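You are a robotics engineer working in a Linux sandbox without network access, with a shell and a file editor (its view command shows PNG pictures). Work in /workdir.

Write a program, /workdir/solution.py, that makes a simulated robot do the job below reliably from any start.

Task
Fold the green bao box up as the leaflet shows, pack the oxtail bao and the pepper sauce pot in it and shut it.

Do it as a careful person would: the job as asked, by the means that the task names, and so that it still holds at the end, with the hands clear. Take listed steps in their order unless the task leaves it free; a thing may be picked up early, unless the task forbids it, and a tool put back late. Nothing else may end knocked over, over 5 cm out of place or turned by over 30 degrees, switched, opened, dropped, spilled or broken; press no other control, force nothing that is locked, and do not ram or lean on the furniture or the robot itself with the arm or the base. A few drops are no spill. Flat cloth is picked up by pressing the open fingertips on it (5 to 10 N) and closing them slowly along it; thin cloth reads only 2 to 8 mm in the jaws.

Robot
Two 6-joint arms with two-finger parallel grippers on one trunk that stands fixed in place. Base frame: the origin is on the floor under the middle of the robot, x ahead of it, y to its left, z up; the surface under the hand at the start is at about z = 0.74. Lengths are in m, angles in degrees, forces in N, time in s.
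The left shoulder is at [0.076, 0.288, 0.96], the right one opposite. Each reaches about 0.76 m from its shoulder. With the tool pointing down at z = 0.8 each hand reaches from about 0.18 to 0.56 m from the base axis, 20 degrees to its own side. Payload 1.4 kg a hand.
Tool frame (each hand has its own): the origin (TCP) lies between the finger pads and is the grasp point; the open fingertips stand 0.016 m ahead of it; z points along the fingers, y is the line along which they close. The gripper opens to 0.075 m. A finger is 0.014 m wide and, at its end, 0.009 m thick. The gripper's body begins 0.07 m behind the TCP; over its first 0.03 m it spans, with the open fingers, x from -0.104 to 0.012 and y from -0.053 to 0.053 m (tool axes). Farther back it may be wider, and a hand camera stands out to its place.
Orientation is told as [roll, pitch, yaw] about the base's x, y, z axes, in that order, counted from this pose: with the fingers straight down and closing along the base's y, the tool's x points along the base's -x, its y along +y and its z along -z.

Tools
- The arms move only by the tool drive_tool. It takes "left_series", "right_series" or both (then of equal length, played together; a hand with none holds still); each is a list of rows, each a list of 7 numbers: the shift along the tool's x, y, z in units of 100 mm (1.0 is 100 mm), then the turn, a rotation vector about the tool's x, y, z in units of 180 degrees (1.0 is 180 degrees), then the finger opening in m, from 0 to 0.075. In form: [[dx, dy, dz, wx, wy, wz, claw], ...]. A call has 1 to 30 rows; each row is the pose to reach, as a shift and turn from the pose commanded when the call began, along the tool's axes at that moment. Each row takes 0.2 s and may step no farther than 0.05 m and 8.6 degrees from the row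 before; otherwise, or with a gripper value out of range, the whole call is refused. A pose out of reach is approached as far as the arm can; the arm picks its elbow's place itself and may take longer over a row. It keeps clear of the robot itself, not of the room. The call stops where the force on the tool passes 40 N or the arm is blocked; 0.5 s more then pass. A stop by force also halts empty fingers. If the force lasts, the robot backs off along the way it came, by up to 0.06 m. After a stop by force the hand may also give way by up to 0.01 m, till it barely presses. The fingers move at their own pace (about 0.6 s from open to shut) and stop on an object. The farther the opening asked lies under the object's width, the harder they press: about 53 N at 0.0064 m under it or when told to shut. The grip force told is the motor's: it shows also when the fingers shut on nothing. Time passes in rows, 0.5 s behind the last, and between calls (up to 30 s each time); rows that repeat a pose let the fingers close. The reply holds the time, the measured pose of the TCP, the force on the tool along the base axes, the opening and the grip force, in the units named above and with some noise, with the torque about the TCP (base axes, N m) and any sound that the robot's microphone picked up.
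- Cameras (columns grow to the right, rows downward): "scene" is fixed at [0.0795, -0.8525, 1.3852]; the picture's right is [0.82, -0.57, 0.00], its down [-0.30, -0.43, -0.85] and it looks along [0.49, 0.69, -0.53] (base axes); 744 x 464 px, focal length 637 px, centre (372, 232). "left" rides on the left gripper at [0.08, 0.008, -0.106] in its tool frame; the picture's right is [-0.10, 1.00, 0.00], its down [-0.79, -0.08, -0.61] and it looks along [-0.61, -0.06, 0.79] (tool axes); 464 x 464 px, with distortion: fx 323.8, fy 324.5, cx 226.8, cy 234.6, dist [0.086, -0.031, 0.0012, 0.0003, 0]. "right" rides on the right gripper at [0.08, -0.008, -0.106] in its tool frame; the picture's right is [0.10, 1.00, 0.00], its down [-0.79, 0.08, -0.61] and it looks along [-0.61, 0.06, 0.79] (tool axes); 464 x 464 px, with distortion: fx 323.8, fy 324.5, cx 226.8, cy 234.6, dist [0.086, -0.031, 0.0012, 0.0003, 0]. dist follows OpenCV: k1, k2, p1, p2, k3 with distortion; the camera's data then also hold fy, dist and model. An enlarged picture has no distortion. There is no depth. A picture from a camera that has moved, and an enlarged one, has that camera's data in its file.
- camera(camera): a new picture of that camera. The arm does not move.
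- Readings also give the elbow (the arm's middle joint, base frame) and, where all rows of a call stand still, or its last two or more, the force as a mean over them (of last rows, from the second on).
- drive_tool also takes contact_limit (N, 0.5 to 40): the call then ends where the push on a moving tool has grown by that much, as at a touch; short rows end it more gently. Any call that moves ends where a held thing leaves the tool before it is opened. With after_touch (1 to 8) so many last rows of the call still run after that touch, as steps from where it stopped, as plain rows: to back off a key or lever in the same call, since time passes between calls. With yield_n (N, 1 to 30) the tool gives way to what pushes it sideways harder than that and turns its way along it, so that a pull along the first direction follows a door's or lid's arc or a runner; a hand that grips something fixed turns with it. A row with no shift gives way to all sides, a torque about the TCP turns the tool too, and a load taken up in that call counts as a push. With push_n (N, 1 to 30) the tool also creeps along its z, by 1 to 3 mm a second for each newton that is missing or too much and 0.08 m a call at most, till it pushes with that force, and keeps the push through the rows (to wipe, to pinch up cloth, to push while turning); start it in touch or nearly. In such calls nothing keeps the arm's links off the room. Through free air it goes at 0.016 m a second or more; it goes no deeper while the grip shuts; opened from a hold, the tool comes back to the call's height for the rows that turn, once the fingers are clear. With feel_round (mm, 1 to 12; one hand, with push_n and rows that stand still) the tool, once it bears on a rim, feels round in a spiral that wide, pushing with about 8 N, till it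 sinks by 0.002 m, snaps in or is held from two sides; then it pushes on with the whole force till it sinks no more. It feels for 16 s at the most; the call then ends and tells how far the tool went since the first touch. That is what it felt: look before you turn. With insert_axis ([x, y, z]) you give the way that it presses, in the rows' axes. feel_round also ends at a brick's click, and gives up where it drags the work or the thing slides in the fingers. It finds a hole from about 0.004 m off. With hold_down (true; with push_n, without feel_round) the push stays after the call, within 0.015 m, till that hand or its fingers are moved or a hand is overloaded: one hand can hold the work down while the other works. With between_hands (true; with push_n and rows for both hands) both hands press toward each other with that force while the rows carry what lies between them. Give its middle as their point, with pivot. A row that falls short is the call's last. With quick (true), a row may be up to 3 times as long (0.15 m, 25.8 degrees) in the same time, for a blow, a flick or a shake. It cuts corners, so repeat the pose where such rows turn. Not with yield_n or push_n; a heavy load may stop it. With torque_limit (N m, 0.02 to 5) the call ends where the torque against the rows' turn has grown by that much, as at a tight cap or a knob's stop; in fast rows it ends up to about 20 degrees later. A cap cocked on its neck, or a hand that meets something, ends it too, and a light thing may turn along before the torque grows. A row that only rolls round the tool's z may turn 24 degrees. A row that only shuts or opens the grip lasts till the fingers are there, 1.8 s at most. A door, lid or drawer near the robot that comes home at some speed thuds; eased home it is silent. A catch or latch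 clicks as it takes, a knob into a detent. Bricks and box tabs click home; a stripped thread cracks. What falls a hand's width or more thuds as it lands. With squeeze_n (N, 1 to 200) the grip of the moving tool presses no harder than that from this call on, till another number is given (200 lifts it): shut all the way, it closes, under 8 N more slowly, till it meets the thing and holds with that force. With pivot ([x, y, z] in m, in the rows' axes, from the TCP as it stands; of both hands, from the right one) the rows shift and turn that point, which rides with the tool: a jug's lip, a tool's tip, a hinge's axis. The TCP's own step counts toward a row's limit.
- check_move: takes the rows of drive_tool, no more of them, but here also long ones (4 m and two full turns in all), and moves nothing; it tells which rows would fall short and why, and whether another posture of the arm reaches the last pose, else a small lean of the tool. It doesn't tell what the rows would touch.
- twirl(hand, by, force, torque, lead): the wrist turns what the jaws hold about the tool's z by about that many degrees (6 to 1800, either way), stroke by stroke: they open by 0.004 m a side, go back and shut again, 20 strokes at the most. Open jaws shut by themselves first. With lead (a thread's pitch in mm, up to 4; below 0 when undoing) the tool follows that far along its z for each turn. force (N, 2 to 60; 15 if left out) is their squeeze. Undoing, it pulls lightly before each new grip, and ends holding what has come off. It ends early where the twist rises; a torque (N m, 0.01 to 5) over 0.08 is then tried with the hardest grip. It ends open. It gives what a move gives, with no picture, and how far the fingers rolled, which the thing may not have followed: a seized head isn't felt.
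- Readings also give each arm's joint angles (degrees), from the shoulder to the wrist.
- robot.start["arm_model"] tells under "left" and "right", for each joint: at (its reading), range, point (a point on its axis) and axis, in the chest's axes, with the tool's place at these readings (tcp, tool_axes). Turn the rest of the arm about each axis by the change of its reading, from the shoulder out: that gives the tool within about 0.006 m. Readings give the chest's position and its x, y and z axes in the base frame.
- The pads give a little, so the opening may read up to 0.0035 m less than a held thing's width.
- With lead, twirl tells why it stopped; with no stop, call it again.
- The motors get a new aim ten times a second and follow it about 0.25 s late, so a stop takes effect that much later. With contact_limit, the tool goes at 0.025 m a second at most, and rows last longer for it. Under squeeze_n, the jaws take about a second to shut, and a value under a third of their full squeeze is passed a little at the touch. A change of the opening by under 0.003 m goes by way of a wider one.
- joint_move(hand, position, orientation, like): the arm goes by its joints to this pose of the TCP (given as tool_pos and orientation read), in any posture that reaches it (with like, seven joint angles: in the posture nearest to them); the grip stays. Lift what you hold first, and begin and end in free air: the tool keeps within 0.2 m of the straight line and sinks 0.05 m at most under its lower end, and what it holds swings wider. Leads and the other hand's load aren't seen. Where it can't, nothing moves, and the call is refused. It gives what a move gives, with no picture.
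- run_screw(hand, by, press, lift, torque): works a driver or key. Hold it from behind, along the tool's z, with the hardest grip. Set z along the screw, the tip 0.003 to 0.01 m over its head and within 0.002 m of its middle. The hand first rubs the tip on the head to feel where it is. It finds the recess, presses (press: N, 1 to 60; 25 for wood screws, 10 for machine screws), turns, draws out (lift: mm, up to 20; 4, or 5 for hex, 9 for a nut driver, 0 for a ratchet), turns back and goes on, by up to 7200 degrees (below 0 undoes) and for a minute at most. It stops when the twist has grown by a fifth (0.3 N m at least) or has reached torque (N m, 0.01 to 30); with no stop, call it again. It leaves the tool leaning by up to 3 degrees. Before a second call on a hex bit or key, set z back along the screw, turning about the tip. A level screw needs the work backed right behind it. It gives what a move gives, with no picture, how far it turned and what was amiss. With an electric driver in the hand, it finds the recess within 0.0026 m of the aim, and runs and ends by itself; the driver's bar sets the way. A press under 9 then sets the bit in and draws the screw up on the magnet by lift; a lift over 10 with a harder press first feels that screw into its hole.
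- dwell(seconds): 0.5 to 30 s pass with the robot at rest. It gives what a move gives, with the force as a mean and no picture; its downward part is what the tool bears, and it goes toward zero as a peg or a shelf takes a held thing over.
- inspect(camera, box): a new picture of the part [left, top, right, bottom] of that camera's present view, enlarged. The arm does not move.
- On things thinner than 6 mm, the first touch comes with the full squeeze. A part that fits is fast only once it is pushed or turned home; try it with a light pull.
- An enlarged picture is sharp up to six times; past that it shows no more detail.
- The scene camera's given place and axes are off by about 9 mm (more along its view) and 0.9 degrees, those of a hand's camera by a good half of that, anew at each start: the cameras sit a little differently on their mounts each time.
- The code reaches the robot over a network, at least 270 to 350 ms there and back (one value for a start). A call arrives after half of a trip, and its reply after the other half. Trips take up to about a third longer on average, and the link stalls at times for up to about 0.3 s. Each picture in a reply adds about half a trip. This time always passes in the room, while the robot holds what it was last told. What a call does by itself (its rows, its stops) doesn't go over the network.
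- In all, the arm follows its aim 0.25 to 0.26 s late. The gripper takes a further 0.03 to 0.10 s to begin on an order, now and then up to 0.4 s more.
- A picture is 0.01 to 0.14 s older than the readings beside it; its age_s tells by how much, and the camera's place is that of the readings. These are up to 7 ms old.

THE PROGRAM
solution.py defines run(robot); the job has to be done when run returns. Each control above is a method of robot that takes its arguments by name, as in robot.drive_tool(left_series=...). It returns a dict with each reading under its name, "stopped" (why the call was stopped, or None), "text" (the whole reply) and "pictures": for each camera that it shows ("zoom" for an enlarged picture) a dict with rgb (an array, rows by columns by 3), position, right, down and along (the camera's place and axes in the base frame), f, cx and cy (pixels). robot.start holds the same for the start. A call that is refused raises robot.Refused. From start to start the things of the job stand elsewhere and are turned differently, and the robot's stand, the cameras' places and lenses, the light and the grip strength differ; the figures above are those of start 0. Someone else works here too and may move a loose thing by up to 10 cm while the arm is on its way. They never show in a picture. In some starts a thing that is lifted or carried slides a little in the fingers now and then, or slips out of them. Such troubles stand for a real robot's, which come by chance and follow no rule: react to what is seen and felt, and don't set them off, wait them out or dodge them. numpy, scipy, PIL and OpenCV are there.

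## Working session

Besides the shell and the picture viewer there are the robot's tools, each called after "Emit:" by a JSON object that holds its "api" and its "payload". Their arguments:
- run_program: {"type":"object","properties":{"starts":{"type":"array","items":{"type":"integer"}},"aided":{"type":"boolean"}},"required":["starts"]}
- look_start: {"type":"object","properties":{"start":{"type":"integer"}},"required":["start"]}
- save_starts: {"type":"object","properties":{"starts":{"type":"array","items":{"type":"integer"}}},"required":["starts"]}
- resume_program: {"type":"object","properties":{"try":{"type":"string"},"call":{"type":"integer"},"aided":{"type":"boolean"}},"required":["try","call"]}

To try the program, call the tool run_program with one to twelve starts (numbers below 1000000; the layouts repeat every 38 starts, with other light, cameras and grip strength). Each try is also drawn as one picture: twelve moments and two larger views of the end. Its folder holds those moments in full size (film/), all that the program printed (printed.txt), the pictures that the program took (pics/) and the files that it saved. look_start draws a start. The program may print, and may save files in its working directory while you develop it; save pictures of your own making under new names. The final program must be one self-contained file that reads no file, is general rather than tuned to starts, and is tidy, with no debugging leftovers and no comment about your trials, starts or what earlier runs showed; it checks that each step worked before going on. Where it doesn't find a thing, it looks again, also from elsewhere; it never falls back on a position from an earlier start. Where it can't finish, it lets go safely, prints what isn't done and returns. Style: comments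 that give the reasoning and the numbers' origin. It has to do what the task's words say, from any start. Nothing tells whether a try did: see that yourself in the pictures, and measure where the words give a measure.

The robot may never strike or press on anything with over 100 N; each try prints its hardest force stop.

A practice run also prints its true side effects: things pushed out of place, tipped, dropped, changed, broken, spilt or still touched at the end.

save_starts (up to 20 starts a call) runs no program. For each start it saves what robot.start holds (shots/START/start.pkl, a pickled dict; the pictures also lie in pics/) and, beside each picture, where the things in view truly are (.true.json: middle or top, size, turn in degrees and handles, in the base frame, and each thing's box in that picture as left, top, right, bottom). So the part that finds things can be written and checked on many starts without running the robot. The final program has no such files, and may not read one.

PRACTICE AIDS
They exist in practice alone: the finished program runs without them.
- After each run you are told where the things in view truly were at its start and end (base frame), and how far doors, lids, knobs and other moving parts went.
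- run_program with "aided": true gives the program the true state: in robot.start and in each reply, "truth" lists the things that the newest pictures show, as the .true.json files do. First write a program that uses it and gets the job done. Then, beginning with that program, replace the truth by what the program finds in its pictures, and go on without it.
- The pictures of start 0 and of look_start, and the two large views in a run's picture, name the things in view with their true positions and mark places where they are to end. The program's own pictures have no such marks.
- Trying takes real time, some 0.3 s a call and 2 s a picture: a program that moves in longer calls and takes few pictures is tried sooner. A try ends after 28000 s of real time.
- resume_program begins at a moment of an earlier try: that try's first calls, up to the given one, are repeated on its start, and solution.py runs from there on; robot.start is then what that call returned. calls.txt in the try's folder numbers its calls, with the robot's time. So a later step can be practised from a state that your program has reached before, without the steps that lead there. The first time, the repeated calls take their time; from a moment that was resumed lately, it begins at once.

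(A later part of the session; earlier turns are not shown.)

```bash
cd /workdir; cat src/base.py src/model.py src/arm.py
```

```text
import numpy as np
import cv2
from scipy.spatial.transform import Rotation

TABLE = 0.74
DOWN = np.diag([-1.0, 1.0, -1.0])


def rot(vec):
    """Rotation matrix of a rotation vector in radians."""
    return cv2.Rodrigues(np.asarray(vec, float).reshape(3, 1))[0]


def rotvec(R):
    return Rotation.from_matrix(R).as_rotvec()


def rx(deg):
    return rot([np.radians(deg), 0, 0])


def ry(deg):
    return rot([0, np.radians(deg), 0])


def rz(deg):
    return rot([0, 0, np.radians(deg)])


def pose(R=None, p=(0, 0, 0)):
    T = np.eye(4)
    if R is not None:
        T[:3, :3] = R
    T[:3, 3] = p
    return T


def inv(T):
    return pose(T[:3, :3].T, -T[:3, :3].T @ T[:3, 3])


def apply(T, P):
    return np.asarray(P, float) @ T[:3, :3].T + T[:3, 3]


def about(point, vec):
    """The motion that turns by a rotation vector about an axis through a point."""
    R = rot(vec)
    return pose(R, np.asarray(point) - R @ point)


def blend(A, B, s):
    R = rot(s * rotvec(B[:3, :3] @ A[:3, :3].T)) @ A[:3, :3]
    return pose(R, (1 - s) * A[:3, 3] + s * B[:3, 3])


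def gap(A, B):
    """Distance (m) and angle (degrees) between two poses."""
    return (np.linalg.norm(A[:3, 3] - B[:3, 3]),
            np.degrees(np.linalg.norm(rotvec(A[:3, :3] @ B[:3, :3].T))))


def unit(v):
    v = np.asarray(v, float)
    return v / np.linalg.norm(v)


def read_pose(reply, side):
    R = Rotation.from_euler("xyz", reply[side + "_orientation"], degrees=True).as_matrix()
    return pose(R @ DOWN, reply[side + "_tool_pos"])
# The blank, in mm, in the box's frame: origin in the middle of the floor, x toward the lid,
# y to the left, z up from the card's mid-plane. Measured on a rectified picture of the blank.
CARD = 0.0016


def blank_panels():
    """name -> (parent, a point of the crease, the axis that folds it up, outline)."""
    def whole(half):
        return half + [(x, -y) for x, y in reversed(half)]

    notch = [(-111.3, 0.1), (-112.8, 5.5), (-116.8, 9.5), (-122.3, 11)]
    panels = {
        "floor": (None, (0, 0), (0, 1), whole([(-56, 90.7), (56, 90.7)])),
        "front": ("floor", (-56, 0), (0, 1), whole(notch + [(-122.3, 88.6), (-56, 88.6)])),
        "back": ("floor", (56, 0), (0, -1), whole([(56, 88.6), (122.9, 88.6)])),
        "lid": ("back", (122.9, 0), (0, -1), whole([(122.9, 82.5), (232.4, 82.5)])),
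        "tuck": ("lid", (232.4, 0), (0, -1), whole(
            [(232.4, 78.2), (271.8, 78.2), (280.2, 76.6), (287.3, 71.8), (292.1, 64.7), (293.8, 56.3)])),
    }
    ear = [(58.5, 88.6), (58.5, 136), (62.5, 139.8), (105.3, 139.8), (119.3, 115), (121, 88.6)]
    wing = [(125, 82.5), (126.2, 91.5), (129.8, 101.5), (136.2, 111.3), (145.2, 121), (156.8, 130.9),
            (170.5, 140.8), (206.3, 140.8), (227.5, 82.5)]
    for side, s in (("left", 1), ("right", -1)):
        for name, parent, y, outline in (
                ("front ear", "front", 88.6, [(-x, y) for x, y in ear]),
                ("back ear", "back", 88.6, ear),
                ("outer", "floor", 90.7, [(-56.6, 90.7), (-56.6, 157.7), (56.6, 157.7), (56.6, 90.7)]),
                ("top", side + " outer", 157.7, [(-53.5, 157.7), (-53.4, 162.5), (53.4, 162.5), (53.5, 157.7)]),
                ("inner", side + " top", 162.5, [(-53.4, 162.5), (-50.6, 227.4), (50.6, 227.4), (53.4, 162.5)]),
                ("wing", "lid", 82.5, wing)):
            panels[side + " " + name] = (parent, (0, s * y), (s, 0), [(x, s * y) for x, y in outline])
    return {n: (parent, np.r_[p, 0] / 1000, np.r_[a, 0.0], np.array(o, float) / 1000)
            for n, (parent, p, a, o) in panels.items()}


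PANELS = blank_panels()
NAMES = list(PANELS)


def panel_frames(folds):
    """Where each panel's flat coordinates go, in the box's frame, at these crease angles."""
    frames = {}
    for name, (parent, point, axis, _) in PANELS.items():
        frames[name] = np.eye(4) if parent is None else (
            frames[parent] @ about(point, axis * np.radians(folds.get(name, 0.0))))
    return frames


def inside(outline, P):
    """Which of the points P lie within a polygon."""
    a, b = outline[:, None], np.roll(outline, -1, 0)[:, None]
    dy = np.where(b[..., 1] == a[..., 1], 1e-12, b[..., 1] - a[..., 1])
    crossing = a[..., 0] + (P[:, 1] - a[..., 1]) / dy * (b[..., 0] - a[..., 0])
    return (((a[..., 1] > P[:, 1]) != (b[..., 1] > P[:, 1])) & (P[:, 0] < crossing)).sum(0) % 2 == 1


def rim_samples(step=0.004):
    """Points along all panel edges: panel number, point and outward normal, flat."""
    index, points, normals = [], [], []
    for i, name in enumerate(NAMES):
        outline = PANELS[name][3]
        turn = np.sign(cv2.contourArea(outline.astype(np.float32), True))
        for a, b in zip(outline, np.roll(outline, -1, 0)):
            length = np.linalg.norm(b - a)
            n = int(round(length / step))
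            for k in range(n):
                index.append(i)
                points.append(np.r_[a + (b - a) * (k + 0.5) / n, 0])
                normals.append(np.array([b[1] - a[1], a[0] - b[0], 0]) * turn / length)
    return np.array(index), np.array(points), np.array(normals)


RIM_PANEL, RIM_POINT, RIM_NORMAL = rim_samples()


def first_hit(frames, eye, P):
    """Along the rays from eye through P: share of the way to the first panel, and its number."""
    nearest, which = np.full(len(P), np.inf), np.full(len(P), -1)
    for i, name in enumerate(NAMES):
        back = inv(frames[name])
        e, Q = apply(back, eye), apply(back, P)
        t = e[2] / np.where(np.abs(e[2] - Q[:, 2]) < 1e-9, 1e-9, e[2] - Q[:, 2])
        hit = (t > 0) & (t < nearest) & inside(PANELS[name][3], (e + t[:, None] * (Q - e))[:, :2])
        nearest[hit], which[hit] = t[hit], i
    return nearest, which


class View:
    """A picture with its camera's data. Pixel centres lie at whole numbers."""

    def __init__(self, picture):
        self.rgb = np.ascontiguousarray(picture["rgb"])
        R = Rotation.from_matrix(np.array([picture[k] for k in ("right", "down", "along")]).T)
        self.told = pose(R.as_matrix(), picture["position"])
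        self.f = np.array([picture["f"], picture.get("fy", picture["f"])])
        self.centre = np.array([picture["cx"], picture["cy"]]) - 0.5
        self.dist = np.array(picture.get("dist", np.zeros(5)), float)
        image = self.rgb.astype(np.float32)
        self.light = image.mean(2)
        self.green = image[..., 1] - 0.5 * (image[..., 0] + image[..., 2])
        self.blocked = np.zeros(self.light.shape, np.float32)

    def pixels(self, P):
        """Pixels of points in the camera's axes."""
        z = np.maximum(P[..., 2], 1e-3)
        x, y = np.clip(P[..., 0] / z, -1.2, 1.2), np.clip(P[..., 1] / z, -1.2, 1.2)
        k1, k2, p1, p2, k3 = self.dist
        r2 = x * x + y * y
        k = 1 + r2 * (k1 + r2 * (k2 + r2 * k3))
        return np.stack([x * k + 2 * p1 * x * y + p2 * (r2 + 2 * x * x),
                         y * k + p1 * (r2 + 2 * y * y) + 2 * p2 * x * y], -1) * self.f + self.centre

    def rays(self, uv):
        """Directions, in the camera's axes and with z = 1, that these pixels look along."""
        uv = np.asarray(uv, float)
        P = np.concatenate([(uv - self.centre) / self.f, np.ones(uv.shape[:-1] + (1,))], -1)
        for _ in range(6 if self.dist.any() else 0):
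            P[..., :2] += (uv - self.pixels(P)) / self.f
        return P

    def sample(self, image, uv, outside=np.nan):
        uv = uv.astype(np.float32)
        return cv2.remap(image, uv[..., 0], uv[..., 1], cv2.INTER_LINEAR,
                         borderMode=cv2.BORDER_CONSTANT, borderValue=outside)
SIDES = ("left", "right")
TIP = 0.016          # the fingertips lie this far ahead of the TCP
OPEN = 0.075
STIFFNESS = np.array([80, 80, 80, 12, 12, 10.0])     # N m per radian, from pressing on the table
FRICTION = np.radians([0.17, 0.33, 0.30, 0.20, 0.25, 0.25])     # how far a moving joint trails


class Failure(Exception):
    """A step could not be done; the text says which."""


class Aim:
    """A true tool pose, with the opening and a force that the tool's point `at` is to exert there."""

    def __init__(self, target, grip=None, push=(0, 0, 0), at=(0, 0, TIP)):
        self.target, self.grip, self.push, self.at = target, grip, np.array(push, float), at


class Arm:
    """One arm: its kinematics, and how its true pose differs from the pose that it reads."""

    def __init__(self, start, side):
        model = start["arm_model"][side]
        self.side = side
        self.used = [i for i, (low, high) in enumerate(model["range"]) if high > low]
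        chest = pose(np.array(start["chest axes"], float).T, start["chest position"])
        self.zero = np.radians(model["at"])[self.used]
        self.limits = np.radians(model["range"])[self.used]
        self.points = apply(chest, np.array(model["point"])[self.used])
        self.axes = np.array([unit(chest[:3, :3] @ model["axis"][i]) for i in self.used])
        axes = Rotation.from_matrix(np.array(model["tool_axes"], float).T).as_matrix()
        self.tool = chest @ pose(axes, model["tcp"])
        self.told_mount = inv(read_pose(start, side)) @ View(start["pictures"][side]).told
        self.mount = self.told_mount
        self.error = np.zeros((3, 6))      # per joint: offset, give under load, play
        self.sag = np.zeros(6)             # what weight leaves between command and reading
        self.way = np.zeros(6)             # the way that each joint last went, from -1 to 1
        self.update(start)
        self.command = self.read
        self.grip = min(self.width, OPEN)

    def update(self, reply):
        self.read = read_pose(reply, self.side)
        self.q = np.radians(reply[self.side + "_joint angles"])[self.used]
        self.width = reply[self.side + "_grip_width"]
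        self.force = np.array(reply.get(self.side + "_mean force", reply[self.side + "_force"]))

    def forward(self, q):
        """The tool's pose, and each joint's point and axis, at joint angles q."""
        R, t = np.eye(3), np.zeros(3)
        points, axes = np.empty((6, 3)), np.empty((6, 3))
        for j, (p, a, angle) in enumerate(zip(self.points, self.axes, q - self.zero)):
            points[j], axes[j] = R @ p + t, R @ a
            R = R @ rot(a * angle)
            t = points[j] - R @ p
        return pose(R, t) @ self.tool, points, axes

    def inverse(self, target, q):
        q = np.array(q, float)
        for _ in range(40):
            T, points, axes = self.forward(q)
            miss = np.r_[target[:3, 3] - T[:3, 3], rotvec(target[:3, :3] @ T[:3, :3].T)]
            if np.abs(miss).max() < 1e-4:
                break
            J = np.vstack([np.cross(axes, T[:3, 3] - points).T, axes.T])
            step = np.linalg.solve(J.T @ J + 1e-5 * np.eye(6), J.T @ miss)
            q += step * min(1.0, 0.4 / np.abs(step).max())
        return q

    def margin(self, target):
        """How many degrees the tightest joint has left at this pose; below 0 it is out of reach."""
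        q = self.inverse(target, self.zero)
        if gap(self.forward(q)[0], target)[0] > 0.001:
            return -90.0
        return np.degrees(min((q - self.limits[:, 0]).min(), (self.limits[:, 1] - q).min()))

    def loads(self, q):
        """What each kind of joint error scales with: 1, gravity's torque, and its sign."""
        T, p, axes = self.forward(q)
        middles = np.array([p[1], (p[1] + p[2]) / 2, (p[2] + p[3]) / 2, (p[3] + p[4]) / 2, p[5],
                            apply(T, [-0.04, 0, -0.09])])
        weights = np.outer([0, 1.4, 1.0, 0.45, 0.4, 0.7], [0, 0, -9.81])     # rough link masses
        torque = np.array([np.cross(middles[j:] - p[j], weights[j:]).sum(0) @ axes[j] for j in range(6)])
        return np.array([np.ones(6), torque / 5, np.tanh(torque / 0.1)])

    def correction(self, q):
        """The motion that takes the pose as read to the true pose."""
        return self.forward(q + (self.error * self.loads(q)).sum(0))[0] @ inv(self.forward(q)[0])

    @property
    def sign(self):
        return 1 if self.side == "left" else -1

    @property
    def pose(self):
        return self.correction(self.q) @ self.read

    @property
    def camera(self):
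        return self.pose @ self.mount

    def joints(self, target, q):
        """The joint angles to be read when the tool truly is at the target."""
        for _ in range(2):
            q = self.inverse(inv(self.correction(q)) @ target, q)
        return q

    def commands(self, aims):
        """The (pose, opening) to command for each aim: soft joints need a lead to move and to push."""
        q, last, grip, result = self.inverse(self.read, self.q), self.pose, self.grip, []
        for aim in aims:
            for share in (0.75, 1.0):
                before, q = q, self.joints(blend(last, aim.target, share), q)
                self.way = np.clip(self.way + (q - before) / FRICTION, -1, 1)
            T, points, axes = self.forward(q)
            lead = np.cross(axes, apply(T, aim.at) - points) @ aim.push / STIFFNESS
            last, grip = aim.target, grip if aim.grip is None else aim.grip
            result.append((self.forward(q + lead + self.sag + self.way * FRICTION)[0], grip))
        return result


class Rig:
    """Both arms, moved by true poses in the base frame."""

    def __init__(self, robot):
        self.robot = robot
        self.arms = {side: Arm(robot.start, side) for side in SIDES}
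        self.left, self.right = self.arms["left"], self.arms["right"]
        self.heard = ""

    def note(self, reply):
        self.reply = reply
        for arm in self.arms.values():
            arm.update(reply)

    def play(self, paths, step=0.03, turn=8.0, hold=0, **options):
        """Run {arm: [(commanded pose, opening), ...]}; the arms pass their waypoints together."""
        rows = {arm: [] for arm in paths}
        last = {arm: (arm.command, arm.grip) for arm in paths}
        for k in range(max(map(len, paths.values()))):
            aims = {arm: path[min(k, len(path) - 1)] for arm, path in paths.items()}
            spans = [np.array(gap(last[arm][0], aims[arm][0])) / [step, turn] for arm in paths]
            count = max(1, int(np.ceil(np.max(spans) - 1e-6)))
            for arm in paths:
                (A, a), (B, b) = last[arm], aims[arm]
                rows[arm] += [(blend(A, B, s), a + s * (b - a)) for s in np.arange(1, count + 1) / count]
            last = aims
        for arm in paths:
            rows[arm] += [last[arm]] * hold
        for first in range(0, len(rows[arm]), 30):
            series = {}
            for arm in paths:
                shifts = [(inv(arm.command) @ T, grip) for T, grip in rows[arm][first:first + 30]]
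                series[arm.side + "_series"] = [
                    np.r_[D[:3, 3] * 10, rotvec(D[:3, :3]) / np.pi, np.clip(grip, 0, OPEN)].tolist()
                    for D, grip in shifts]
            reply = self.robot.drive_tool(**series, **options)
            self.note(reply)
            for arm in paths:
                arm.command, arm.grip = rows[arm][first:first + 30][-1]
                if reply["stopped"]:
                    arm.command = arm.read
            if reply["stopped"]:
                if "contact_limit" in options:
                    return False
                raise Failure("a move was stopped: " + reply["stopped"])
            if any("out of reach" in key for key in reply):
                raise Failure("a pose was out of reach")
        return True

    def move(self, paths, **options):
        """Like play, with a true pose or an Aim, or a list of them, for each arm."""
        commanded = {}
        for arm, path in paths.items():
            path = path if isinstance(path, list) else [path]
            commanded[arm] = arm.commands([p if isinstance(p, Aim) else Aim(p) for p in path])
        return self.play(commanded, **options)

    def settle(self, paths, **options):
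        """Move through free air, then take up what the soft joints left short."""
        self.move(paths, hold=1, **options)
        for arm in paths:
            lag = arm.inverse(arm.command, arm.q) - arm.inverse(arm.read, arm.q) - arm.way * FRICTION
            arm.sag += 0.7 * (np.clip(lag, -0.04, 0.04) - arm.sag)

    def look(self, camera):
        return View(self.robot.camera(camera=camera)["pictures"][camera])
```

```bash
cd /workdir; cat src/fold.py src/walls.py src/ears.py src/g2.py src/see0.py src/dev.py
```

```text
THICK = 0.009        # a fingertip's thickness
HALF = 0.007         # and half its width
UP = np.array([0, 0, 1.0])


def grasp_axes(arm, yaw, pitch, roll):
    """A hand's axes in the box's frame. The angles are the right hand's; the left one mirrors them."""
    return rz(-arm.sign * yaw) @ ry(pitch) @ rx(-arm.sign * roll) @ DOWN


def touch(box, arm, point, toward, angles, push=(0, 0, 0), width=0.0, finger=0):
    """The aim that puts a fingertip's foremost corner, seen along `toward`, on a point of the box's frame."""
    R = grasp_axes(arm, *angles)
    middle = np.array([0, finger * (width + THICK) / 2, TIP])
    half = np.array([HALF, THICK / 2 if finger else THICK + width / 2, 0])
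    at = middle + half * np.clip(R.T @ toward / 0.15, -1, 1)
    return Aim(box @ pose(R, point - R @ at), width, box[:3, :3] @ push, at)


def keyed(keys, x):
    keys = np.array(keys, float)
    return [np.interp(x, keys[:, 0], column) for column in keys[:, 1:].T]


def steps(a, b, size=9):
    return np.linspace(a, b, int(np.ceil(abs(b - a) / size)) + 1)


def beside(rig, arm):
    """A pose on the arm's own side from which all work on the box can be reached in a straight line."""
    return touch(rig.box, arm, [-0.01, arm.sign * 0.22, 0.13], -UP, (90, -30, 0))


def hold(rig, arm, x, y, width=0.0, force=20, angles=(90, -38, 0), high=0.1):
    box = rig.box
    f = lambda z, N=0: touch(box, arm, [x, y, z], -UP, angles, -N * UP, width)
    rig.settle({arm: [f(high), f(0.012)]}, squeeze_n=200)
    rig.move({arm: [f(-0.003), f(0.001, force)]}, step=0.01, hold=1)
    return [f(0.001), f(0.012), f(high)]


def hook(rig, arm, hinge, out, length, top, angles, N):
    """Hook a flat flap's edge and carry it up. hinge: point on the crease; out: direction to the edge."""
    out, box = np.array(out, float), rig.box

    def f(a, r=length, z=0.0, push=0, down=0):
        along = out * np.cos(np.radians(a)) + UP * np.sin(np.radians(a))
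        return touch(box, arm, hinge + along * r + UP * z, -out - UP, angles, -unit(along + out) * push - UP * down)

    clear = length + 0.007
    rig.settle({arm: [f(0, clear, 0.06), f(0, clear, 0.007)]}, squeeze_n=200)
    rig.move({arm: f(0, clear, -0.004)}, step=0.005, hold=1)
    rig.move({arm: f(0, length, -0.001, N + 2, 2)}, step=0.01, hold=2); st(rig, 'caught', arm)
    rig.move({arm: [f(a, push=N) for a in steps(0, top)[1:]]}, hold=1); st(rig, 'carried', arm)
    rig.move({arm: [f(top, length + 0.015), f(top * 0.6, length + 0.025)]}, hold=1); st(rig, 'let go', arm)


def press(rig, arm, folds, name, point, angles, face=-1, **more):
    """The aim that puts the fingertips on a point of a panel, on its outer (-1) or inner (1) face."""
    frame = panel_frames(folds)[name]
    return touch(rig.box, arm, apply(frame, [*point, face * CARD / 2]), -face * frame[:3, 2], angles, **more)
BACK_KEYS = [(45, 0.085, 0, 0, 76), (65, 0.065, 10, 20, 62), (85, 0.058, 20, 15, 60),
             (100, 0.055, 25, 5, 60), (120, 0.052, 28, -5, 55), (145, 0.052, 25, -20, 45)]


def behind_back(rig, arm, a, y=0.066, push=0.0):
    r, *angles = keyed(BACK_KEYS, a)
    return press(rig, arm, {"back": a}, "back", (0.056 + r, arm.sign * y), angles, push=push * panel_frames({"back": a})["back"][:3, 2])


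def on_wing(rig, arm, back, wing, twist, out=0.050, grip=None, lid=0):
    name = arm.side + " wing"
    frame = panel_frames({"back": back, "lid": lid, name: wing})[name]
    return Aim(rig.box @ frame @ pose(grasp_axes(arm, twist, 0, 90), (0.186, arm.sign * (0.0825 + out), 0)), grip)


def crack_wing(rig):
    Lh, Rh = rig.left, rig.right
    rig.move({Lh: touch(rig.box, Lh, [0.15, 0.17, 0.1], -UP, (0, -5, 0))})
    up = hold(rig, Rh, 0.108, -0.02, 0.0, 20, (90, -33, 0)); st(rig, 'held', Rh)
    hook(rig, Lh, np.array([0.18, 0.0825, 0]), (0, 1, 0), 0.0583, 50, (0, -5, 0), 4)
    rig.move({Rh: up})


def raise_back(rig):
    Lh, Rh = rig.left, rig.right
    up = hold(rig, Rh, -0.04, -0.06, 0.0, 20, (90, -38, -20)); st(rig, 'held', Rh)
    w = rig.folds['left wing']
    rig.settle({Lh: [on_wing(rig, Lh, 0, 45, 0, 0.11, 0.02), on_wing(rig, Lh, 0, w + 4, 0, 0.09, 0.02)]}); st(rig, 'before', Lh)
    rig.move({Lh: on_wing(rig, Lh, 0, w + 7, 0, 0.048)}, step=0.012); st(rig, 'round', Lh)
    rig.move({Lh: on_wing(rig, Lh, 0, w + 7, 0, 0.048, 0.0)}, hold=5, squeeze_n=35); st(rig, 'pinched', Lh)
    for k in ((30, 30, 5), (60, 28, 22), (90, 25, 42), (115, 25, 50)):
        rig.move({Lh: on_wing(rig, Lh, *k, 0.048)}, step=0.015, hold=1); st(rig, 'back %d' % k[0], Lh)
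    for k in ((90, 10, 48), (88, -15, 48), (86, -32, 48), (80, 0, 40), (60, 5, 28)):
        rig.move({Lh: on_wing(rig, Lh, *k, 0.048)}, step=0.015, hold=1); st(rig, 'wing %d' % k[1], Lh)
    rig.move({Lh: on_wing(rig, Lh, 60, 5, 28, grip=0.03)}, hold=2, squeeze_n=200); st(rig, 'open', Lh)
    rig.move({Lh: on_wing(rig, Lh, 60, 10, 28, 0.1)}); st(rig, 'off', Lh)
    rig.move({Rh: up}); see(rig); save(rig, 'back1')


def overfold_back(rig):
    Lh, Rh = rig.left, rig.right
    a = rig.folds['back'] - 10
    rig.move({Lh: Aim(pose(None, (0.02, 0.04, 0)) @ behind_back(rig, Lh, a, 0.175).target, 0.0)})
    up = hold(rig, Rh, -0.0, -0.2, 0.075, 20, (90, -38, 0)); st(rig, 'held', Rh)
    rig.settle({Lh: behind_back(rig, Lh, a, 0.175)}); st(rig, 'entry', Lh)
    rig.move({Lh: behind_back(rig, Lh, a)}); st(rig, 'under', Lh)
    rig.move({Lh: [behind_back(rig, Lh, x, push=np.interp(x, [100, 152], [1, 7])) for x in steps(a, 152)]}, hold=1); st(rig, 'over', Lh)
    rig.robot.dwell(seconds=5)
    rig.move({Lh: [behind_back(rig, Lh, x) for x in steps(152, 68)]}); st(rig, 'eased', Lh)
    rig.move({Lh: behind_back(rig, Lh, 68, 0.19), Rh: up})
def fold_front(rig):
    Lh, Rh = rig.left, rig.right
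    rig.move({Lh: beside(rig, Lh), Rh: touch(rig.box, Rh, [-0.12, -0.08, 0.1], -UP, (90, -15, 0))})
    up = hold(rig, Lh, -0.005, 0.0, 0.045, 25, high=0.13); st(rig, 'held', Lh)
    hook(rig, Rh, np.array([-0.056, -0.035, 0]), (-1, 0, 0), 0.0663, 75, (90, -15, 0), 7)
    rig.move({Lh: up}); a = see(rig)['front'] - 12
    up = hold(rig, Lh, 0.0, 0.2, 0.075, 20, high=0.13); st(rig, 'held', Lh)

    def f(a, push=0):
        normal = panel_frames({"front": a})["front"][:3, 2]
        angles = keyed([(15, 90, -15, -15), (60, 90, -15, -12), (150, 90, -15, -8)], a)
        return press(rig, Rh, {"front": a}, "front", (-0.056 - 0.050, -0.04), angles, push=push * normal)
    rig.move({Rh: [f(x, np.interp(x, [100, 150], [1, 6])) for x in steps(a, 150)]}, hold=1); st(rig, 'over', Rh); zoom(rig, 'over')
    rig.robot.dwell(seconds=5)
    rig.move({Rh: [f(x) for x in steps(150, 68)] + [touch(rig.box, Rh, [-0.1, -0.06, 0.12], -UP, (90, -15, 0))]}); st(rig, 'eased', Rh)
    rig.move({Lh: up + [beside(rig, Lh)], Rh: beside(rig, Rh)})


def grip_front(rig, arm, force=18):
    frame = rig.box @ panel_frames(rig.folds)["front"]
    spot = apply(inv(rig.box) @ frame, [-0.056 - 0.055, arm.sign * 0.058, 0])
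    R = ry(rig.folds["front"] - 90) @ grasp_axes(arm, 90, -30, 0)

    def f(lift, grip, N=0):
        return Aim(rig.box @ pose(R, spot - lift * R[:, 2]), grip, -N * UP, (0, 0, 0))
    rig.settle({arm: [f(0.09, 0.035), f(0.045, 0.035)]}, squeeze_n=200)
    rig.move({arm: f(0, 0.035)}, step=0.015)
    rig.move({arm: f(0, 0.0)}, hold=3)
    rig.move({arm: f(0, 0.0, force)}, step=0.012); st(rig, 'gripped', arm)
    return [f(0, 0.0), f(0, 0.035), f(0, 0.035), f(0, 0.035), f(0.09, 0.035)]


def ear_aim(rig, arm, wall, a, z=0.041, r=0.043, push=0.0, width=None):
    """The aim that holds an ear at this angle with the corner of a fingertip."""
    name = "%s %s ear" % (arm.side, wall)
    far = 1 if wall == "back" else -1
    folds = {wall: rig.folds[wall], name: a}
    if wall == "back":
        angles, more = keyed([(0, 90, -60, 0), (60, 90, -60, 0), (110, 90, -50, -15), (160, 90, -45, -22)], a), {}
    else:
        angles, more = (90, -48, 0), dict(width=np.interp(a, [30, 80], [0.0, 0.06]), finger=arm.sign)
    normal = panel_frames(folds)[name][:3, 2]
    return press(rig, arm, folds, name, (far * (0.056 + z), arm.sign * (0.0886 + r)), angles, push=push * normal, **more)


def moved(aim, box, shift, grip=None):
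    return Aim(pose(None, box[:3, :3] @ shift) @ aim.target, aim.grip if grip is None else grip)


def fold_back_ear(rig, arm):
    s = arm.sign
    f = lambda a, **k: ear_aim(rig, arm, "back", a, r=np.interp(a, [40, 90], [0.043, 0.036]), **k)
    rig.settle({arm: [moved(f(-18), rig.box, [0, s * 0.08, 0.05]), moved(f(-18), rig.box, [0, s * 0.04, 0])]})
    rig.move({arm: f(-18)}); st(rig, 'behind', arm)
    for a, b in ((-18, 45), (45, 100), (100, 162)):
        rig.move({arm: [f(x, push=0.5) for x in steps(a, b, 12)]}, hold=1); st(rig, 'ear %d' % b, arm)
    zoom(rig, 'bear')
    rig.move({arm: [f(x) for x in steps(162, 70, 15)] + [moved(f(70), rig.box, [0, s * 0.05, 0.02])]}); st(rig, 'eased', arm)


def fold_front_ear(rig, arm):
    s = arm.sign
    f = lambda a, **k: ear_aim(rig, arm, "front", a, z=0.034, r=np.interp(a, [40, 90], [0.040, 0.034]), **k)
    rig.settle({arm: [moved(f(-18), rig.box, [0.02, s * 0.06, 0.05]), moved(f(-18), rig.box, [0, s * 0.04, 0])]})
    rig.move({arm: f(-18)}); st(rig, 'behind', arm)
    for a, b in ((-18, 45), (45, 125)):
        rig.move({arm: [f(x, push=0.5) for x in steps(a, b, 12)]}, hold=1); st(rig, 'ear %d' % b, arm)
    wall = panel_frames(rig.folds)["front"]
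    R = ry(rig.folds["front"] - 90) @ grasp_axes(arm, 90, -48, 0)
    g = lambda w, lift=0: Aim(rig.box @ pose(R, apply(wall, [-0.056 - 0.034, s * 0.060, w / 2 - 0.001]) - R[:, 2] * (TIP + lift)), w)
    rig.move({arm: [g(0.045), g(0.025), g(0.012)]}, hold=3); st(rig, 'squeezed', arm); zoom(rig, 'fear')
    rig.move({arm: [g(0.04), g(0.04), g(0.04, 0.03), g(0.04, 0.09)]}); st(rig, 'eased', arm)


ROLL_PATH = [(0.245, 0.010, 0, -5, 20), (0.205, 0.011, 0, -5, 22), (0.178, 0.017, 0, -10, 30), (0.169, 0.036, 0, -20, 30),
             (0.151, 0.061, 0, -35, 25), (0.127, 0.078, 0.02, -40, 25), (0.098, 0.086, 0.04, -40, 25),
             (0.071, 0.084, 0.042, -40, 22), (0.046, 0.076, 0.044, -40, 15), (0.042, 0.055, 0.044, -40, 8), (0.046, 0.032, 0.040, -40, 3)]


def roll_aim(rig, arm, y, z, width, pitch, roll):
    s = arm.sign
    return touch(rig.box, arm, [0.008, s * y, z], [0, -s, 0], (0, pitch, roll), width=width, finger=-s)


def roll_side(rig, arm):
    s = arm.sign
    hook(rig, arm, np.array([0.0, s * 0.160, 0]), (0, s, 0), 0.0674, 75, (0, -5, 0), 4)
    aims = [roll_aim(rig, arm, *k) for k in ROLL_PATH]
    rig.settle({arm: aims[0]})
    for k, aim in enumerate(aims[1:]):
        rig.move({arm: aim}, step=0.012); st(rig, 'roll %d' % k, arm)
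        if k in (6, 9): zoom(rig, 'roll')
    R = grasp_axes(arm, 0, -40, 0)
    g = lambda w, lift=0: Aim(rig.box @ pose(R, np.array([0.008, s * (0.092 - max(w, 0.007) / 2), 0.032 + lift]) - R[:, 2] * TIP), w)
    rig.move({arm: [g(0.03), g(0.018), g(0.0)]}, hold=4); st(rig, 'squeezed', arm)
    rig.move({arm: [moved(g(0.007), rig.box, [0, 0, 0], 0.025)] * 3 + [moved(g(0.007), rig.box, [0, 0, 0.09], 0.025)]}); st(rig, 'off', arm); zoom(rig, 'side')
@guarded
def run(robot):
    rig, d = load(robot, '038_start0/back1'); Lh, Rh = rig.left, rig.right
    see(rig, True); st(rig, 'begin')
    overfold_back(rig); see(rig)
    fold_front(rig); see(rig, True); save(rig, 'walls')
    if rig.folds['front'] < 70: return
    up = grip_front(rig, Lh); see(rig)
    fold_back_ear(rig, Rh); see(rig)
    fold_front_ear(rig, Rh); see(rig); rig.move({Lh: up + [beside(rig, Lh)], Rh: beside(rig, Rh)}); save(rig, 'rears'); zoom(rig, 'end')
_ALIAS = {'front wall': 'front', 'back wall': 'back', 'lid': 'lid'}
def _name(n):
    n = _ALIAS.get(n, n)
    for a, b in ((' outer wall', ' outer'), (' inner wall', ' inner'), (' wall top', ' top'), (' lid wing', ' wing')): n = n.replace(a, b)
    return 'tuck' if 'tuck' in n else n
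def see(rig, picture=False):
    if picture: rig.robot.camera(camera='scene')
    if not hasattr(rig, 'folds'): rig.folds = {}
    rig.folds.update({_name(n): t['now'] for n, t in truth(rig.robot.last).items() if 'now' in t})
    rig.box = tbox(rig)
    return rig.folds
import pickle, time, os
_LOG = open('log.txt', 'w')
def L(*a):
    print(*[np.round(x, 4).tolist() if isinstance(x, np.ndarray) else round(float(x), 4) if isinstance(x, (float, np.floating)) else x for x in a], file=_LOG, flush=True)
def truth(r):
    return {t['name'].replace('green bao box', '').strip(): t for t in r.get('truth', [])}
def angles(r):
    return ' '.join('%s=%.0f' % (''.join(w[0] for w in n.split()), t['now']) for n, t in sorted(truth(r).items()) if 'now' in t and abs(t['now']) > 0.9)
def true_box(r):
    b = truth(r)['']
    return pose(rz(b['yaw'] + 90), b['centre'][:2] + [TABLE + CARD / 2])
_STD = set(['stopped', 'text', 'time', 'chest position', 'chest axes', 'truth', 'pictures'] + [s + k for s in ('left', 'right') for k in ('_tool_pos', '_orientation', '_force', '_mean force', '_wrist_torque', '_grip_width', '_finger_force', '_joint angles', '_elbow', " joints allow a turn about the tool's z of")])
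class Spy:
    """counts calls, logs unusual reply keys"""
    def __init__(self, robot):
        self.r = robot; self.start = robot.start; self.Refused = robot.Refused; self.n = 0; self.last = robot.start
    def __getattr__(self, name):
        def call(**kw):
            r = getattr(self.r, name)(**kw); self.n += 1; self.last = r
            extra = {k: v for k, v in r.items() if k not in _STD}
            if name in ('drive_tool', 'dwell', 'joint_move') and (extra or r['stopped']): L('   #%d' % self.n, name, r['stopped'], extra)
            return r
        return call
def save(rig, name, **extra):
    extra['gauge'] = getattr(rig, 'gauge', np.eye(4))
    if hasattr(rig, 'scene'): extra['scene'] = (dict(f=rig.scene[0].f, centre=rig.scene[0].centre, dist=rig.scene[0].dist), rig.scene[1])
    pickle.dump(dict(arms={s: a.__dict__ for s, a in rig.arms.items()}, n=rig.robot.n, **extra), open(name + '.pkl', 'wb'))
    L('== saved', name, 'at call', rig.robot.n)
def load(robot, path):
    d = pickle.load(open('/workdir/runs/' + path + '.pkl', 'rb'))
    rig = Rig.__new__(Rig); rig.robot = Spy(robot); rig.robot.n = d['n']; rig.heard = ''
    rig.arms = {}
    for s in SIDES:
        a = Arm.__new__(Arm); a.sag = np.zeros(6); a.way = np.zeros(6); a.__dict__.update(d['arms'][s]); rig.arms[s] = a
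        old = a.read; a.update(robot.start); g = gap(old, a.read); L('resume', s, 'off by', np.round(g, 4))
        if g[0] > 0.003: a.command = a.read @ inv(old) @ a.command
    rig.left, rig.right = rig.arms['left'], rig.arms['right']; rig.reply = robot.start
    rig.gauge = d.get('gauge', np.eye(4))
    if 'scene' in d:
        v = View.__new__(View); v.__dict__.update(d['scene'][0]); rig.scene = (v, d['scene'][1])
    return rig, d
def snap(rig, name, point=None, size=0.2, cam='scene'):
    if point is None: im = rig.robot.camera(camera=cam)['pictures'][cam]['rgb']
    else:
        v = rig.scene if cam == 'scene' else None
        c = apply(inv(v[1]), point); uv = v[0].pixels(c); h = size / c[2] * v[0].f[0] / 2
        im = rig.robot.inspect(camera=cam, box=[float(max(uv[0] - h * 1.6, 0)), float(max(uv[1] - h, 0)), float(min(uv[0] + h * 1.6, 744)), float(min(uv[1] + h, 464))])['pictures']['zoom']['rgb']
    cv2.imwrite('s_%03d_%s.png' % (rig.robot.n, name), im[..., ::-1])
def status(rig, box, tag, arms=None):
    out = []
    for a in arms or rig.arms.values():
        out += [a.side[0], np.round(apply(inv(box) @ a.pose, [0, 0, TIP]) * 1000, 1), 'F', np.round(box[:3, :3].T @ a.force, 1), 'w', round(a.width * 1000, 1)]
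    kdata(rig); t = truth(rig.robot.last); b = t.get('')
    L('#%d' % rig.robot.n, tag, *out, angles(rig.robot.last), (b['centre'], b['yaw'], b['tilt']) if b else '')
KD = []
def kdata(rig):
    for a in rig.arms.values():
        r = rig.reply; T, p, ax = a.forward(a.q)
        J = np.vstack([np.cross(ax, T[:3, 3] - p).T, ax.T])
        tau = J.T @ np.r_[a.force, r[a.side + '_wrist_torque']]
        dq = a.inverse(a.command, a.q) - a.inverse(a.read, a.q)
        KD.append((a.side, dq, tau))
    pickle.dump(KD, open('kd.pkl', 'wb'))

_REF = {'': ('centre', (0, 0)), 'front wall': ('pivot', (-56, 0)), 'back wall': ('pivot', (56, 0)), 'left outer wall': ('pivot', (0, 90.7)), 'right outer wall': ('pivot', (0, -90.7))}
def true_box(r):
    t = truth(r); A = np.array([p for n, (k, p) in _REF.items() if n in t]) / 1000; B = np.array([t[n][k][:2] for n, (k, p) in _REF.items() if n in t])
    if len(A) < 3: return pose(rz(t['']['yaw'] + 90), t['']['centre'][:2] + [TABLE + CARD / 2])
    a, b = A - A.mean(0), B - B.mean(0); R = rz(np.degrees(np.arctan2((a[:, 0] * b[:, 1] - a[:, 1] * b[:, 0]).sum(), (a * b).sum())))
    return pose(R, np.r_[B.mean(0) - R[:2, :2] @ A.mean(0), TABLE + CARD / 2])
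def st(rig, tag, *arms):
    r = rig.robot.last; b = true_box(r); box = rig.gauge @ b; out = []
    for a in arms: out += [a.side[0], np.round(apply(inv(box) @ a.pose, [0, 0, TIP]) * 1000).astype(int), 'F', np.round(box[:3, :3].T @ a.force).astype(int), 'w', round(a.width * 1000, 1), rig.reply[a.side + '_finger_force']]
    L('#%d' % rig.robot.n, tag, *out, angles(r), 'box', np.round(b[:2, 3] * 1000).astype(int), round(np.degrees(np.arctan2(b[1, 0], b[0, 0])), 1), *(['TILT', truth(r)['']['tilt']] if truth(r)['']['tilt'] else []))
def tbox(rig): return rig.gauge @ true_box(rig.robot.last)
def zoom(rig, name, dz=0.05, size=0.3): snap(rig, name, true_box(rig.robot.last)[:3, 3] + [0.02, 0, dz], size)

def guarded(f):
    def run(robot):
        try: f(robot)
        except Failure as e: L('FAILURE', e)
    return run
```

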